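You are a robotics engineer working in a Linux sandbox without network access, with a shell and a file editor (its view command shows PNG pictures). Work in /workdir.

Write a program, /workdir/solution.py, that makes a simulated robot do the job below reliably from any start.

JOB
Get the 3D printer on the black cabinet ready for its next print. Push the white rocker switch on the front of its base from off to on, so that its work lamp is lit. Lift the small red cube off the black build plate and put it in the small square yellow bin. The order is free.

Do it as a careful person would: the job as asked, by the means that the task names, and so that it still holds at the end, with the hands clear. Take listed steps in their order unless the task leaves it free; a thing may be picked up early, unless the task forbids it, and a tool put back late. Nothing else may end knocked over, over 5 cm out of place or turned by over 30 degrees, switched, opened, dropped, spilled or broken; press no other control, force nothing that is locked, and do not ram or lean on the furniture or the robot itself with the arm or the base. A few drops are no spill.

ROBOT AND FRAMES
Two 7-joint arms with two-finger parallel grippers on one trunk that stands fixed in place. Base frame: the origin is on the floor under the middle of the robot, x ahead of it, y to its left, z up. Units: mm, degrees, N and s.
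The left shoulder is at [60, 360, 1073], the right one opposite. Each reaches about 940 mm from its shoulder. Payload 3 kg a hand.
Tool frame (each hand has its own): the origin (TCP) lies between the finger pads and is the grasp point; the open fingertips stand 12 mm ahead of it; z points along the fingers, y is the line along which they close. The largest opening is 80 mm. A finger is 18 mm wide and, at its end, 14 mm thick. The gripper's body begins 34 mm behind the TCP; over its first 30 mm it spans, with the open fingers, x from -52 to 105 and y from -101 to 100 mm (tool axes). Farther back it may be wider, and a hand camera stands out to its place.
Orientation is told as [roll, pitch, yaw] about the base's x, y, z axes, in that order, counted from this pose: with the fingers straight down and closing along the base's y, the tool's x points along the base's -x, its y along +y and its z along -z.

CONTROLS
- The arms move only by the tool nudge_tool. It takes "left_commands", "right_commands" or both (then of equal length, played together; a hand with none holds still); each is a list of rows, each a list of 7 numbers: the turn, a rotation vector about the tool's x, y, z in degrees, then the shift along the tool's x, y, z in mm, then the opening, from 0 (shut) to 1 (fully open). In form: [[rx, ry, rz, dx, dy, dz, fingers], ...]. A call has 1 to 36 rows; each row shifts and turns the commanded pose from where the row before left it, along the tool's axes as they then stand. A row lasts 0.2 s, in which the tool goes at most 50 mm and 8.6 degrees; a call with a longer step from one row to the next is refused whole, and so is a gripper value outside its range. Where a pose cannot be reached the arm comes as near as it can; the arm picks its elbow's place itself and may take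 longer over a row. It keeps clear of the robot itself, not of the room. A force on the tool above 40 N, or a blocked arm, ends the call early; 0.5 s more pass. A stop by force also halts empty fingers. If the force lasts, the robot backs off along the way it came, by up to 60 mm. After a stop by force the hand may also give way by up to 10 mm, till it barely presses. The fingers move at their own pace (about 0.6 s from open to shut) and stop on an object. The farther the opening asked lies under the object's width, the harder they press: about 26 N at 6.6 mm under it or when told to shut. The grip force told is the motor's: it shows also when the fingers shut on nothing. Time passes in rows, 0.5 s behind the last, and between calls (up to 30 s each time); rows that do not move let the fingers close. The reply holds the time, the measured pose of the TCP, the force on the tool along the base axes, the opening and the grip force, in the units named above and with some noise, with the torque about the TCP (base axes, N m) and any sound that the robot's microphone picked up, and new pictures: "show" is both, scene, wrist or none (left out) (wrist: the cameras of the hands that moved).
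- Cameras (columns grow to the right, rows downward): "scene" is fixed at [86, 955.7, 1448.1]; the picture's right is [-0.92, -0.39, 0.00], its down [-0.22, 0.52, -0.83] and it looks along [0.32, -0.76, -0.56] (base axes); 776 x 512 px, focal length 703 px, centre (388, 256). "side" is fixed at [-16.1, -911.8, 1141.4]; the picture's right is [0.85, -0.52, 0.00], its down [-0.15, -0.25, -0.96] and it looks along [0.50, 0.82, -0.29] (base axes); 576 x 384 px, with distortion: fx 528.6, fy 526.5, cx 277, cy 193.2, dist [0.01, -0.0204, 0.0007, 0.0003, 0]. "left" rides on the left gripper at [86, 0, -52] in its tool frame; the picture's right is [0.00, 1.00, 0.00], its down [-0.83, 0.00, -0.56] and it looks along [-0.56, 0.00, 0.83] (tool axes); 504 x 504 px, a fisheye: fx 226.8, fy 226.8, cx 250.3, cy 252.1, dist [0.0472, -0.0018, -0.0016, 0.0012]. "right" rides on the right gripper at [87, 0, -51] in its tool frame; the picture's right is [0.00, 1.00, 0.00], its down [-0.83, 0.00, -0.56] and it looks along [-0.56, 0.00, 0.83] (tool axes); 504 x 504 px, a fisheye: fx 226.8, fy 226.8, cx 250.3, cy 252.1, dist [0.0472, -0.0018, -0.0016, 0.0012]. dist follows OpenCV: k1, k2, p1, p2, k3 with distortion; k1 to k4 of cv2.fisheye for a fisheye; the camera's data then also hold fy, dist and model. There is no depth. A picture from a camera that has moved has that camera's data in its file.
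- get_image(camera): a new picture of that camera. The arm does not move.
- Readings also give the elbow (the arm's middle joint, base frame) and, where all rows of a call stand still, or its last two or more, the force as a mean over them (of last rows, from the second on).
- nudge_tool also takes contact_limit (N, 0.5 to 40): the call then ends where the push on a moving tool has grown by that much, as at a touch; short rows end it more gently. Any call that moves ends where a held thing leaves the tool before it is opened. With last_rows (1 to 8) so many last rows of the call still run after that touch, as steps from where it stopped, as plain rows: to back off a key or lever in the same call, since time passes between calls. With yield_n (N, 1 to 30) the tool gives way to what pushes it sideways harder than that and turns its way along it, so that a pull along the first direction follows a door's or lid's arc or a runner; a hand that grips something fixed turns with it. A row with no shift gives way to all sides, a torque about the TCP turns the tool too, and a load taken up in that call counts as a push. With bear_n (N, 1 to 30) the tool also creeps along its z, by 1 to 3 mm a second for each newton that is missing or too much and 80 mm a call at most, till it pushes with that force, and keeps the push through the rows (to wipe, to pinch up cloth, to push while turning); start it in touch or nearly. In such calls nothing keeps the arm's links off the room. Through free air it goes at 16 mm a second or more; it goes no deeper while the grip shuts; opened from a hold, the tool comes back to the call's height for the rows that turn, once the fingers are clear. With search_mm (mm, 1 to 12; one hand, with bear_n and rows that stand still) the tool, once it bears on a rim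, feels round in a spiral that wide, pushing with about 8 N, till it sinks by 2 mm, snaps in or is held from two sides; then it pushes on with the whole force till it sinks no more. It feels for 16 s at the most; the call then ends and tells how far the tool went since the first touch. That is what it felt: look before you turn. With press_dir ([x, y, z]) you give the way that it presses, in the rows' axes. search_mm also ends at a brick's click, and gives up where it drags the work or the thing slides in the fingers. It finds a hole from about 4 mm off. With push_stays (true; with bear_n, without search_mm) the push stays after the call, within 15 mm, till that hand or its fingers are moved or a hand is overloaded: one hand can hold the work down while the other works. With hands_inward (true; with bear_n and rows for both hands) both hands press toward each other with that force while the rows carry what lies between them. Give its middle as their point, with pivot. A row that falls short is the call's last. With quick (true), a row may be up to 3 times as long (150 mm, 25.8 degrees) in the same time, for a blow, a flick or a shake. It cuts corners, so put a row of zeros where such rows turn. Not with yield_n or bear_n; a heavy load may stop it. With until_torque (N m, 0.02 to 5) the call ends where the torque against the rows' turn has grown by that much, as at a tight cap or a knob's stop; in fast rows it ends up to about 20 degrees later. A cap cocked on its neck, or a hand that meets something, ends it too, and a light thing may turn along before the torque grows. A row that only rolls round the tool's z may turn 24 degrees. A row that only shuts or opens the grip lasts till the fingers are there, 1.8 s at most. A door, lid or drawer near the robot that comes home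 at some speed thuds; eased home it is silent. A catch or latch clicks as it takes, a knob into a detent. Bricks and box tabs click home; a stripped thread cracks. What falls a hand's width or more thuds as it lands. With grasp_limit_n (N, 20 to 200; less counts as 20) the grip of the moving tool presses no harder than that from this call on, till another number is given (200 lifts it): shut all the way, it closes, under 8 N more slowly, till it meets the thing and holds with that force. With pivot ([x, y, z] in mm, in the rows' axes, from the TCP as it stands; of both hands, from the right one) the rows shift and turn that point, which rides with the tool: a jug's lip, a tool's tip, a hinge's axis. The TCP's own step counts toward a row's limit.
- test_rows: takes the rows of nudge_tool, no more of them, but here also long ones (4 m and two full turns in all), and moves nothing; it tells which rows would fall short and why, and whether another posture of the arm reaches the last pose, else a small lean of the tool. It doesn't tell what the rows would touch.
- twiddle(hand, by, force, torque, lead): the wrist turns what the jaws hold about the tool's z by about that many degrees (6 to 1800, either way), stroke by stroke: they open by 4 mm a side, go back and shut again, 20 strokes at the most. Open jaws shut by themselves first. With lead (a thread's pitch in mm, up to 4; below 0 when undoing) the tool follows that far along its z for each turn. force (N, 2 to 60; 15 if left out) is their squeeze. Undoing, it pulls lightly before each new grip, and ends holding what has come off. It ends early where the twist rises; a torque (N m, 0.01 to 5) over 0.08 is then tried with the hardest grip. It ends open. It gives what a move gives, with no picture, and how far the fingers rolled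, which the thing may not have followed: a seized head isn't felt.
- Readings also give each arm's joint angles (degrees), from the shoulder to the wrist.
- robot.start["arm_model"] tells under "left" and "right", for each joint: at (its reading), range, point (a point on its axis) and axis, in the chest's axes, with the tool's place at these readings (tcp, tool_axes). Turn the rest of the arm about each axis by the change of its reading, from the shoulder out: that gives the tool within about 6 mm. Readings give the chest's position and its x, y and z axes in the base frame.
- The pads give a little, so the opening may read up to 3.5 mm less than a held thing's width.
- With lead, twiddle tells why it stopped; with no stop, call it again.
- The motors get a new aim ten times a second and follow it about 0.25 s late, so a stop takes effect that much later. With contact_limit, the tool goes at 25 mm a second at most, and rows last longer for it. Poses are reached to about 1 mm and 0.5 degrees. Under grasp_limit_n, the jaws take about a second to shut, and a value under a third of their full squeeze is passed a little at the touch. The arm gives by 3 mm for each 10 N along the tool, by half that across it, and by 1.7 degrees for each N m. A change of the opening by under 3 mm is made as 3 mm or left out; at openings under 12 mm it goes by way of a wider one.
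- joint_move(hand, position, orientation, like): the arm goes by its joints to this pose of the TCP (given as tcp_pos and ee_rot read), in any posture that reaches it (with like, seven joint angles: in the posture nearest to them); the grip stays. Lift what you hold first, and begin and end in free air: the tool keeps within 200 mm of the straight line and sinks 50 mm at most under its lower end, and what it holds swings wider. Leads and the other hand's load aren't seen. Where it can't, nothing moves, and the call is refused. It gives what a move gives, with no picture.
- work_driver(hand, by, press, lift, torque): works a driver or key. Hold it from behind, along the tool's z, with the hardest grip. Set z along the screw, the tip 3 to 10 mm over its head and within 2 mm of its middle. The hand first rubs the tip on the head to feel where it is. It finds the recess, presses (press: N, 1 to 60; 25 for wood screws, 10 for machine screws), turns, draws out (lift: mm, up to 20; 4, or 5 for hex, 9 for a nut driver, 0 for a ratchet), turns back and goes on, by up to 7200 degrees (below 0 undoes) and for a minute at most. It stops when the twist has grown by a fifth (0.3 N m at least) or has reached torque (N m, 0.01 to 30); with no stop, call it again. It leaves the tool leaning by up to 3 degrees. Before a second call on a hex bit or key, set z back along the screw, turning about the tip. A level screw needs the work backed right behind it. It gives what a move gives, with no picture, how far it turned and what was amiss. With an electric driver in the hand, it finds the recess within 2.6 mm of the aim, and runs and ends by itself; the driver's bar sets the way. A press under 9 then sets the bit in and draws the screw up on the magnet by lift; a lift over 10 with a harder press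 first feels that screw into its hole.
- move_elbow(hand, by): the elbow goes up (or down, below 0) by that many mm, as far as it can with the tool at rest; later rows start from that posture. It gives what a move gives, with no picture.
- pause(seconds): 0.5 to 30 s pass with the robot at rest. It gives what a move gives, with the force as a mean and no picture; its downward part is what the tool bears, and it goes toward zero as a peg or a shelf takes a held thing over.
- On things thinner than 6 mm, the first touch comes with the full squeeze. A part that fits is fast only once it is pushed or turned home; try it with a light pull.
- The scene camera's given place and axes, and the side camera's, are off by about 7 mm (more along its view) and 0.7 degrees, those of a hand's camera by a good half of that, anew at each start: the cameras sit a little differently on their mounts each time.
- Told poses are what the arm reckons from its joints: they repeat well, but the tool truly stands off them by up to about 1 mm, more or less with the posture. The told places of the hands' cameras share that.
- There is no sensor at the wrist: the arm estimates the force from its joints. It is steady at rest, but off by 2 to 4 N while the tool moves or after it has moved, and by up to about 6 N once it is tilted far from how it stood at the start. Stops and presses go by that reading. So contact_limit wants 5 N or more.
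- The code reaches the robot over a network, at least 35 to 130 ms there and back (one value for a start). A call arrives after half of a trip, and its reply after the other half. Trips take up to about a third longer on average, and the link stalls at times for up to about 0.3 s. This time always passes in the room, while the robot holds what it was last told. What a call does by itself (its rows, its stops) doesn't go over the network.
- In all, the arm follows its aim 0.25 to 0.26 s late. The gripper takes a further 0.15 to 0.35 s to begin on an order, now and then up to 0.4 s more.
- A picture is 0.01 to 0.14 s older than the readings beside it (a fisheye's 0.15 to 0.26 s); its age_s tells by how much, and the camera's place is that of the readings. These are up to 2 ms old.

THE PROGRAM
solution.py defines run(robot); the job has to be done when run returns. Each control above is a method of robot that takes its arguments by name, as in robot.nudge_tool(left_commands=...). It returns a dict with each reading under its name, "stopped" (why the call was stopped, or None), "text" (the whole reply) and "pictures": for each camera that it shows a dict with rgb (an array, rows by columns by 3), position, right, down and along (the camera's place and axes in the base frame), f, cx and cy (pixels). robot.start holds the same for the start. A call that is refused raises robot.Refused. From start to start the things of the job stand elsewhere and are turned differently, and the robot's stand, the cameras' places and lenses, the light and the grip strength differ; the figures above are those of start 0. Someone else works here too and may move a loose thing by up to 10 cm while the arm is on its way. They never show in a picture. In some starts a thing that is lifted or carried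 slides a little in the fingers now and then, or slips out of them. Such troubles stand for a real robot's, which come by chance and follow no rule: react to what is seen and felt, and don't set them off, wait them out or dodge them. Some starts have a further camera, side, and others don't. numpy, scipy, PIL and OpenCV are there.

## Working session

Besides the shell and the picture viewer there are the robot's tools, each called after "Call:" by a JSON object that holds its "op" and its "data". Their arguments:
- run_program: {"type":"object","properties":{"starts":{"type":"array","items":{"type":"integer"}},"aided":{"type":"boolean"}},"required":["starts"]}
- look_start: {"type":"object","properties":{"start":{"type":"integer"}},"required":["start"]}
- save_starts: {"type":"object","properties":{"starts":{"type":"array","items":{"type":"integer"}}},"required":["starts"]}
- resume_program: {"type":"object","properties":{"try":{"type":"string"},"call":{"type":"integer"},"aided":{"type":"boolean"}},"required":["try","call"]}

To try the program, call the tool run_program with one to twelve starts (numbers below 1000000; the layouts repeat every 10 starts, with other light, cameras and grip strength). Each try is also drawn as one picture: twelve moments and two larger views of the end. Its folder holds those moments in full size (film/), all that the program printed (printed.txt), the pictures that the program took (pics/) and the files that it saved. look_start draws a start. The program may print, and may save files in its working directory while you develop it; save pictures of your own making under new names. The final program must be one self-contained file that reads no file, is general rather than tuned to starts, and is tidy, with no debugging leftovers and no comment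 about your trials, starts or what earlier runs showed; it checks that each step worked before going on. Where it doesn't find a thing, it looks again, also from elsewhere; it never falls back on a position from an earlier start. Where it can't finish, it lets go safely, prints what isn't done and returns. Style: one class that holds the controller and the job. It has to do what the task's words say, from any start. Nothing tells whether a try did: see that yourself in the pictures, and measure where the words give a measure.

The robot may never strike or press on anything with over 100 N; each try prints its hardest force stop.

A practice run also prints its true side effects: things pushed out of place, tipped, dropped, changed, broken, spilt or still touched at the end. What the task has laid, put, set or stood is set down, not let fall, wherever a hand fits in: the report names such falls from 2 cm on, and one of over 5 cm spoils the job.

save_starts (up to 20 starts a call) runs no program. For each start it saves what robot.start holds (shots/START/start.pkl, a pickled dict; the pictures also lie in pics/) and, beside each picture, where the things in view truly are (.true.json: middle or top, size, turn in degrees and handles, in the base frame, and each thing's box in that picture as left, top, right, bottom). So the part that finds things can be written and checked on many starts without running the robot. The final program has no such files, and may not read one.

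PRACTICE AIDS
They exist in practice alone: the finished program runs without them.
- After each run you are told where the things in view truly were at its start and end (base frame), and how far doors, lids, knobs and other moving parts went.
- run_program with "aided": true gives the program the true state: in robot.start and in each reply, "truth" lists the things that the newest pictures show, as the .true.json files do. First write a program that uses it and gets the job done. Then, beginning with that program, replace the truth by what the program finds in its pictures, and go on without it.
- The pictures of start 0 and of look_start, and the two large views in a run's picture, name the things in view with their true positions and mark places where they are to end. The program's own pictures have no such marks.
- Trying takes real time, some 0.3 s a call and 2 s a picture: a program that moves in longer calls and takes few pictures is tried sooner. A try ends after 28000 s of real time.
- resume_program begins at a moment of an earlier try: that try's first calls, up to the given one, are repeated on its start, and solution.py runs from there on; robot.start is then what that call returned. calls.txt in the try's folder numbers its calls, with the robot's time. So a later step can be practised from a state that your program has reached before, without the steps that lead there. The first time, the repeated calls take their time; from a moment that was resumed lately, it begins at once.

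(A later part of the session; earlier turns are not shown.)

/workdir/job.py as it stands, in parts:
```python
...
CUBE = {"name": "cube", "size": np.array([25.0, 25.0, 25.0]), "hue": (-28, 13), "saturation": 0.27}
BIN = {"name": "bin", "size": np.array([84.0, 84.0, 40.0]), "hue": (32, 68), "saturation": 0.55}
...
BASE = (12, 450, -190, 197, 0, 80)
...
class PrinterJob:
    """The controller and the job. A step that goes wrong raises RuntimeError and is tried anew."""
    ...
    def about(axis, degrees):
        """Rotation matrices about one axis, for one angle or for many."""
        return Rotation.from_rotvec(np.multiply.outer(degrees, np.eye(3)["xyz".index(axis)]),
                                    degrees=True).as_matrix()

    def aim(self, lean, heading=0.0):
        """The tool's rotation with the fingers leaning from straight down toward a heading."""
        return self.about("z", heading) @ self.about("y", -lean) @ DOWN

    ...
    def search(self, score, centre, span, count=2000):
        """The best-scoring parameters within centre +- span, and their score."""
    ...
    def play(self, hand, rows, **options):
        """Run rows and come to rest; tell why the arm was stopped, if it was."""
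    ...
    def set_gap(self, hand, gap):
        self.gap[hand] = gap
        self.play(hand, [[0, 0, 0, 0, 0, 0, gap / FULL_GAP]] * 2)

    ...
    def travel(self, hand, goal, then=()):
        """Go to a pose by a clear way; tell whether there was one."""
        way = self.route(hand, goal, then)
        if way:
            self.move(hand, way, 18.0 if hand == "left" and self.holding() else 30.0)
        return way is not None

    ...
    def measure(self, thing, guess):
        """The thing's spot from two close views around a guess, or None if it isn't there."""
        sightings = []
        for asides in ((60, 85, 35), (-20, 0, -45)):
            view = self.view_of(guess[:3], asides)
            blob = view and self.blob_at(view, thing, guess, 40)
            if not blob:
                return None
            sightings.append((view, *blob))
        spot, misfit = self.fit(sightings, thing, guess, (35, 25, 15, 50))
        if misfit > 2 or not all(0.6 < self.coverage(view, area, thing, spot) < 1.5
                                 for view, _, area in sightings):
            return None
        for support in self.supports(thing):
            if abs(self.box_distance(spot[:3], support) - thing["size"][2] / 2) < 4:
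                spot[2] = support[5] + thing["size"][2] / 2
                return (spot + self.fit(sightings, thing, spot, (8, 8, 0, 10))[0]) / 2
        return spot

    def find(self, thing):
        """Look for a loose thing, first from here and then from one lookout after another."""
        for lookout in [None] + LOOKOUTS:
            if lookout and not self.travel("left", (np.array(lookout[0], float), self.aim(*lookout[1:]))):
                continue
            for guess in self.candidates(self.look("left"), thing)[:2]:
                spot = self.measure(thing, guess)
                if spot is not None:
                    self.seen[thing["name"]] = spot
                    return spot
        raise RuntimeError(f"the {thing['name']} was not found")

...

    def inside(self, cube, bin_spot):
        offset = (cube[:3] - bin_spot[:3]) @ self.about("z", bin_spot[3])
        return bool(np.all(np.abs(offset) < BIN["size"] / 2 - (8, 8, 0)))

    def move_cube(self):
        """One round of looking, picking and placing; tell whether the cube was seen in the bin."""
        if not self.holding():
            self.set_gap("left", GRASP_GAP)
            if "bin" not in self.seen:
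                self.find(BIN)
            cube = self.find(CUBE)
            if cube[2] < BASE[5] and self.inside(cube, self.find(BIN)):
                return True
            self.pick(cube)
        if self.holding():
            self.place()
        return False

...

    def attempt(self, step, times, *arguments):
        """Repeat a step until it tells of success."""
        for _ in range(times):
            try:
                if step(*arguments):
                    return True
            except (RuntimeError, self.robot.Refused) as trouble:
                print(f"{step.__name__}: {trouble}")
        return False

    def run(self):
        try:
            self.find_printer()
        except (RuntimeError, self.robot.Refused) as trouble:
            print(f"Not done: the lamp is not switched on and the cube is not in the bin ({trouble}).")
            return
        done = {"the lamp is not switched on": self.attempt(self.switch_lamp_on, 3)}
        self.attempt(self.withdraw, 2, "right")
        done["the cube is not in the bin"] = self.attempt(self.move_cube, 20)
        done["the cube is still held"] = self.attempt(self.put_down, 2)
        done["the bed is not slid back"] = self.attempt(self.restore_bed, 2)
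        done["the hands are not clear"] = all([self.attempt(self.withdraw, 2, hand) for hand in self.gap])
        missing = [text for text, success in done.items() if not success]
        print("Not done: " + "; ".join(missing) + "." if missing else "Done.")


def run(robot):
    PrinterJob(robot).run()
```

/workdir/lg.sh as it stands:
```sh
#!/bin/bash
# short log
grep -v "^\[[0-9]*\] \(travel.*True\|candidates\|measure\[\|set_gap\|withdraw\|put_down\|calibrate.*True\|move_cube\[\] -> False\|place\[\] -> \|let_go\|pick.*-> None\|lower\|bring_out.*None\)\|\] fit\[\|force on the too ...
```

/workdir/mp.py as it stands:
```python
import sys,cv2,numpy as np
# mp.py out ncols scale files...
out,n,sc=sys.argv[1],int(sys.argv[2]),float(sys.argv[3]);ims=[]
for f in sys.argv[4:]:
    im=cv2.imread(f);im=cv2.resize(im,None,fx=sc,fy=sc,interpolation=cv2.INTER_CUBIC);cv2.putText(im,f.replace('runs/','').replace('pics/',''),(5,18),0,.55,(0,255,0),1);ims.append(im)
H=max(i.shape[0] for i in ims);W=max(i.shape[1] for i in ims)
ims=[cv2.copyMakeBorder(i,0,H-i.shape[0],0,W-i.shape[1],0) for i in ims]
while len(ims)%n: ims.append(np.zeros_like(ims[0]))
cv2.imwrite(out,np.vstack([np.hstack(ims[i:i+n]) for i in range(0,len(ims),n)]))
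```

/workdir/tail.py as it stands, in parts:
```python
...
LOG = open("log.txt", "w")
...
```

```bash
cd /workdir && python - <<'E'
s=open('job.py').read()
def rep(a,b):
    global s
    assert s.count(a)==1,(s.count(a),a)
    s=s.replace(a,b)
def between(a,b,new):
    global s
    i=s.index(a);j=s.index(b,i);s=s[:i]+new+s[j:]
rep('''thing["size"][2] / 2) < 4:''','''thing["size"][2] / 2) < thing["size"][2] / 5:''')
rep('''                spot = self.measure(thing, guess)
''','''                spot = guess if thing is CUBE and self.in_bin(guess) else self.measure(thing, guess)
''')
rep('''raise RuntimeError(f"the {thing['name']} was not found")''','''raise LookupError(f"the {thing['name']} was not found")''')
between('''    def inside(self, cube''','''    def move_cube''','''    def in_bin(self, cube):
        offset = (cube[:3] - self.seen["bin"][:3]) @ self.about("z", self.seen["bin"][3])
        return bool(np.all(np.abs(offset) < BIN["size"] / 2 - (8, 8, 0)))

''')
rep('''            if cube[2] < BASE[5] and self.inside(cube, self.find(BIN)):
                return True
''','''            if self.in_bin(cube):
                self.find(BIN)
                return self.in_bin(cube)
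''')
between('''    def attempt(self''','''    def run(self):''','''    def attempt(self, step, times, *arguments):
        """Repeat a step until it tells of success, or until three searches have been in vain."""
        searches = 0
        for _ in range(times):
            try:
                if step(*arguments):
                    return True
            except (RuntimeError, LookupError, self.robot.Refused) as trouble:
                print(f"{step.__name__}: {trouble}")
                searches += isinstance(trouble, LookupError)
                if searches == 3:
                    break
        return False

''')
open('job.py','w').write(s)
E
cat > drop.py <<'E'

_place=PrinterJob.place
def place(self):
    if DROPS:
        x,y,z=DROPS.pop(0)
        R=self.aim(20)
        ok=self.travel('left',(np.array([x,y,z],float),R))
        LOG.write(f'DROP at {x,y,z} {ok}\n')
        self.set_gap('left',48.); self.play('left',[[0,0,0,0,0,0,.6]]*5)
        return
    _place(self)
PrinterJob.place=place
_att=PrinterJob.attempt
def attempt(self,step,times,*a): return _att(self,step,min(times,ROUNDS),*a)
PrinterJob.attempt=attempt
E
cat job.py tail.py drop.py > solution.py; echo "DROPS=[(95,110,170),(10,240,130),(85,0,170)];ROUNDS=9" >> solution.py
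```

```text
(no output)
```

Call:
{"op": "run_program", "data": {"starts": [8], "aided": true}}

```text
start 8: the program ran to its end; ended at 131 s after 140 calls; force stops 0; side effects: none; picture: runs/020_start8/film.png
truly, at the start (base frame, mm): three-d printer light switch middle [575.0, -150.0, 651.0], turned to -12.0 degrees (shut -12.0, open 12.0); test cube middle [763.0, -20.0, 747.0], turned -90.0 degrees; printed bin middle [540.0, 230.0, 620.0], turned -121.0 degrees; print head cable middle [727.0, 25.0, 905.0]; filament feed tube middle [744.0, -302.0, 1018.0]; printer gantry middle [787.0, 58.0, 814.0], slid to -0.0 (shut -16.0, open 240.0); print head middle [716.0, -170.0, 831.0], slid to -0.0 (shut -14.0, open 280.0); three-d printer power switch middle [650.0, 186.0, 646.0], turned to 12.0 degrees (shut -12.0, open 12.0); filament dryer dry button middle [721.0, -397.0, 812.0], slid to -0.0 (shut 0.0, open 3.0); three-d printer belt knob middle [491.0, -16.0, 672.0], turned to 135.0 degrees (shut 0.0, open 270.0); three-d printer print button middle [596.0, -236.0, 665.0], slid to -0.0 (shut 0.0, open 3.0); three-d printer file button middle [596.0, -274.0, 665.0], slid to -0.0 (shut 0.0, open 3.0); black camera lead middle [734.0, 269.0, 642.0]; orange camera lead middle [733.0, 267.0, 634.0]; three-d printer heat button middle [578.0, -236.0, 649.0], slid to -0.0 (shut 0.0, open 3.0); three-d printer purge button middle [578.0, -274.0, 649.0], slid to -0.0 (shut 0.0, open 3.0)
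truly, at the end (base frame, mm): three-d printer light switch middle [577.0, -150.0, 651.0], turned to 12.0 degrees (shut -12.0, open 12.0); test cube middle [630.0, 198.0, 612.0], turned 84.0 degrees; printed bin middle [540.0, 230.0, 620.0], turned -121.0 degrees; soldering mat middle [455.0, -558.0, 763.0], turned -89.0 degrees; filament feed tube middle [744.0, -302.0, 1018.0]; print head middle [716.0, -170.0, 831.0], slid to -0.0 (shut -14.0, open 280.0); three-d printer file button middle [596.0, -274.0, 665.0], slid to -0.0 (shut 0.0, open 3.0); three-d printer purge button middle [578.0, -274.0, 649.0], slid to -0.0 (shut 0.0, open 3.0); three-d printer print button middle [596.0, -236.0, 665.0], slid to -0.0 (shut 0.0, open 3.0); masking tape roll middle [533.0, -350.0, 620.0], turned 60.0 degrees; three-d printer heat button middle [578.0, -236.0, 649.0], slid to -0.0 (shut 0.0, open 3.0); tape scrap middle [476.0, -187.0, 600.0], turned -15.0 degrees; filament dryer heat dial middle [716.0, -557.0, 812.0], turned to 0.0 degrees (shut 0.0, open 120.0)
truly, parts that move: three-d printer light switch turns from -12 (shut) to 12 (open) degrees: -12 at the start, -12 to 12 on the way, 12 at the end; printer gantry slides from -16 (shut) to 240 (open) mm: -0 at the start, -0 to -0 on the way, -0 at the end; print head slides from -14 (shut) to 280 (open) mm: -0 at the start, -0 to -0 on the way, -0 at the end; three-d printer power switch turns from -12 (shut) to 12 (open) degrees: 12 at the start, 11.9 to 12 on the way, 11.9 at the end; filament dryer dry button slides from 0 (shut) to 3 (open) mm: -0 at the start, -0 to -0 on the way, -0 at the end; three-d printer belt knob turns from 0 (shut) to 270 (open) degrees: 135 at the start, 135 to 135 on the way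, 135 at the end; three-d printer print button slides from 0 (shut) to 3 (open) mm: -0 at the start, -0 to -0 on the way, -0 at the end; three-d printer file button slides from 0 (shut) to 3 (open) mm: -0 at the start, -0 to -0 on the way, -0 at the end
move_cube: the cube is no longer where it was
move_cube: the hand does not fit in beside the cube
move_cube: the hand does not fit in beside the cube
move_cube: the hand does not fit in beside the cube
move_cube: the hand does not fit in beside the cube
move_cube: the hand does not fit in beside the cube
move_cube: the hand does not fit in beside the cube
Not done: the cube is not in the bin.
```

```bash
cd /workdir; ./lg.sh 020_start8 150 | sed -n 12,44p; python mp.py v/a.png 3 1.0 $(ls runs/020_start8/pics/*left.png | tail -3)
```

```text
      TRUTH test cube ([731.0, 50.0, 747.0], -89.0, None)
[49] still_there['cube', [188.3, 0.8, 146.9, 3.6], 9] -> False
[49] pick[[188.3, 0.8, 146.9, 3.6]] RAISED the cube is no longer where it was
[49] move_cube[] RAISED the cube is no longer where it was
[56] find['cube'] -> [153.8, 70.2, 146.9, 0.9] base [730.5, 49.8, 747.5]
[58] still_there['cube', [153.8, 70.2, 146.9, 0.9], 9] -> True
[61] feel['left', [[148.8, 70.1, 153.9], 'R45/1'], 4.0, 8] -> False at [[149.0, 70.9, 154.6], 'R45/1'] gap 48.0 F [-1.7, 0.4, 0.1]
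[63] way_out[[149.0, 70.9, 154.6], 'R45/1'] -> [125.7, 70.5, 199.9]
      TRUTH test cube ([708.0, 49.0, 793.0], -90.0, None)
[66] grip_is_firm[] -> True
      TRUTH test cube ([674.0, 90.0, 761.0], -90.0, None)
DROP at (95, 110, 170) True
      TRUTH test cube ([492.0, 110.0, 613.0], 110.0, None)
      TRUTH test cube ([492.0, 110.0, 612.0], -47.0, None)
[79] find['cube'] -> [-84.3, 129.6, 12.5, -49.3] base [492.4, 109.5, 613.1]
[82] still_there['cube', [-84.3, 129.6, 12.5, -49.3], 9] -> True
[86] feel['left', [[-84.3, 129.6, 19.5], 'R20/-49'], 4.0, 8] -> False at [[-84.3, 129.9, 19.4], 'R20/-49'] gap 48.0 F [-1.2, -0.3, -0.4]
      TRUTH test cube ([493.0, 110.0, 613.0], -75.0, None)
[87] way_out[[-84.3, 129.9, 19.4], 'R20/-49'] -> [-84.3, 129.9, 74.4]
      TRUTH test cube ([493.0, 110.0, 667.0], -115.0, None)
[90] grip_is_firm[] -> True
      TRUTH test cube ([587.0, 220.0, 723.0], -5.0, None)
DROP at (10, 240, 130) True
      TRUTH test cube ([630.0, 198.0, 612.0], 84.0, None)
[102] find['cube'] -> [53.2, 218.7, 12.5, -7.1] base [630.0, 198.4, 613.1]
[102] bring_out[[53.2, 218.7, 12.5, -7.1]] RAISED the hand does not fit in beside the cube
[102] pick[[53.2, 218.7, 12.5, -7.1]] RAISED the hand does not fit in beside the cube
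[102] move_cube[] RAISED the hand does not fit in beside the cube
[106] find['cube'] -> [52.6, 218.4, 12.5, -6.7] base [629.5, 198.1, 613.1]
[106] bring_out[[52.6, 218.4, 12.5, -6.7]] RAISED the hand does not fit in beside the cube
[106] pick[[52.6, 218.4, 12.5, -6.7]] RAISED the hand does not fit in beside the cube
[106] move_cube[] RAISED the hand does not fit in beside the cube
[111] find['cube'] -> [52.8, 218.3, 12.5, -6.6] base [629.6, 198.0, 613.1]
```

View /workdir/v/a.png

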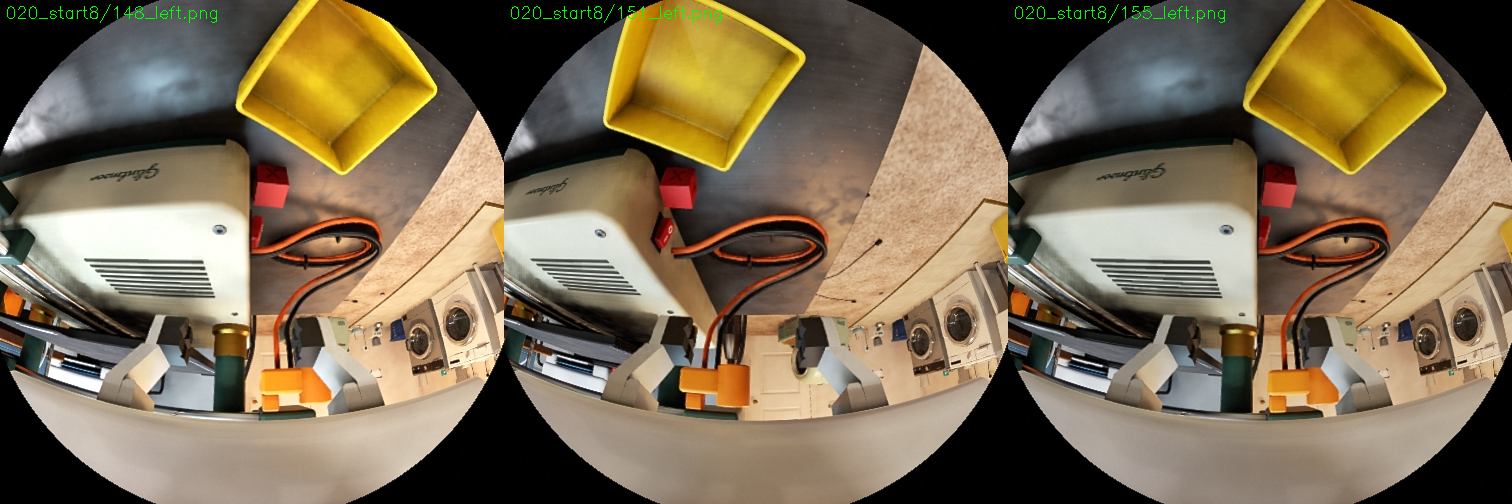

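```bash
cd /workdir && cat job.py tail.py > solution.py; cat > sm.py <<'E'
import sys,re,glob
for d in sorted(glob.glob(f'runs/{sys.argv[1]}_start*'),key=lambda x:int(x.split('start')[1])):
    L=open(d+'/log.txt').read().split('\n');o=[]
    for l in L:
        if 'switch_lamp_on' in l: o.append('org'+re.sub(r'.*-> ','',l).replace('origin ',''))
        elif "feel['right'" in l: o.append('press'+re.search(r'at \[(\[.*?\])',l).group(1))
        elif "find['cube'] ->" in l: o.append('cube'+re.search(r'base (\[.*\])',l).group(1))
        elif 'RAISED' in l and 'move_cube' in l: o.append('!'+l.split('RAISED')[1][:70])
        elif 'grip_is_firm' in l: o.append('firm='+l.split('-> ')[1])
        elif 'slide_bed' in l: o.append('bed'+l.split('bed')[-1])
        elif "feel['left'" in l:
            m=re.search(r"feel\['left', \[(\[.*?\]), '(.*?)'\], (.*?), (.*?)\] -> (\w+) at \[(\[.*?\]).*gap (\S+)",l)
            if m.group(3)=='4.0': o.append(f'grasp {m.group(2)} {m.group(5)}')
            if m.group(3)=='3.0': o.append(f'lower {m.group(2)} dz={eval(m.group(6))[2]-eval(m.group(1))[2]-12:.0f} gap {m.group(7)}')
        elif 'left the tool' in l and 'NUDGE' in l: o.append('LOST')
        elif 'passed its limit' in l and 'NUDGE' in l: o.append('FORCE')
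        elif 'still_there' in l and 'bin' in l and 'False' in l: o.append('BINMOVED')
    print(d[5:],' | '.join(o))
E
python sm.py 019 | cut -c1-600
```

```text
019_start4 press[-2.5, -130.1, 68.9] | orgTrue [575.2, -69.4, 600.0] yaw 0.51 | cube[764.0, -68.7, 746.9] | grasp R53/0 False | firm=True | lower R0/-50 dz=0 gap 24.3 | cube[615.2, 254.3, 612.5]
019_start5 press[-1.6, -130.0, 69.1] | orgTrue [577.0, -20.6, 600.5] yaw -0.25 | cube[762.8, -20.8, 747.4] | ! the cube is no longer where it was | cube[724.4, -68.8, 747.4] | bed 74.8 | cube[653.5, -68.9, 747.4] | grasp R20/1 False | firm=True | lower R10/-40 dz=2 gap 25.1 | ! the cube was not found | ! the cube was not found | ! the cube was not found | ! the cube was not found | ! the cube was not found | ! the cube was not found | ! the cube was not found | ! the cube was not found | ! the cube was not found | ! the cube was not found | ! the cube was not found | ! the cube was not found |
019_start6 press[-2.1, -129.6, 69.5] | orgTrue [578.0, -71.0, 600.4] yaw -0.51 | cube[762.3, -70.9, 747.3] | grasp R53/1 False | firm=True | lower R10/-10 dz=1 gap 25.1 | cube[592.9, 232.5, 612.9]
019_start7 press[-3.1, -130.0, 69.3] | orgTrue [574.7, -70.7, 600.1] yaw 0.58 | cube[764.5, -70.0, 747.0] | ! the cube is no longer where it was | cube[734.5, -15.7, 747.0] | grasp R45/-1 False | firm=True | lower R0/-10 dz=1 gap 24.9 | cube[549.4, 247.6, 612.6]
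```

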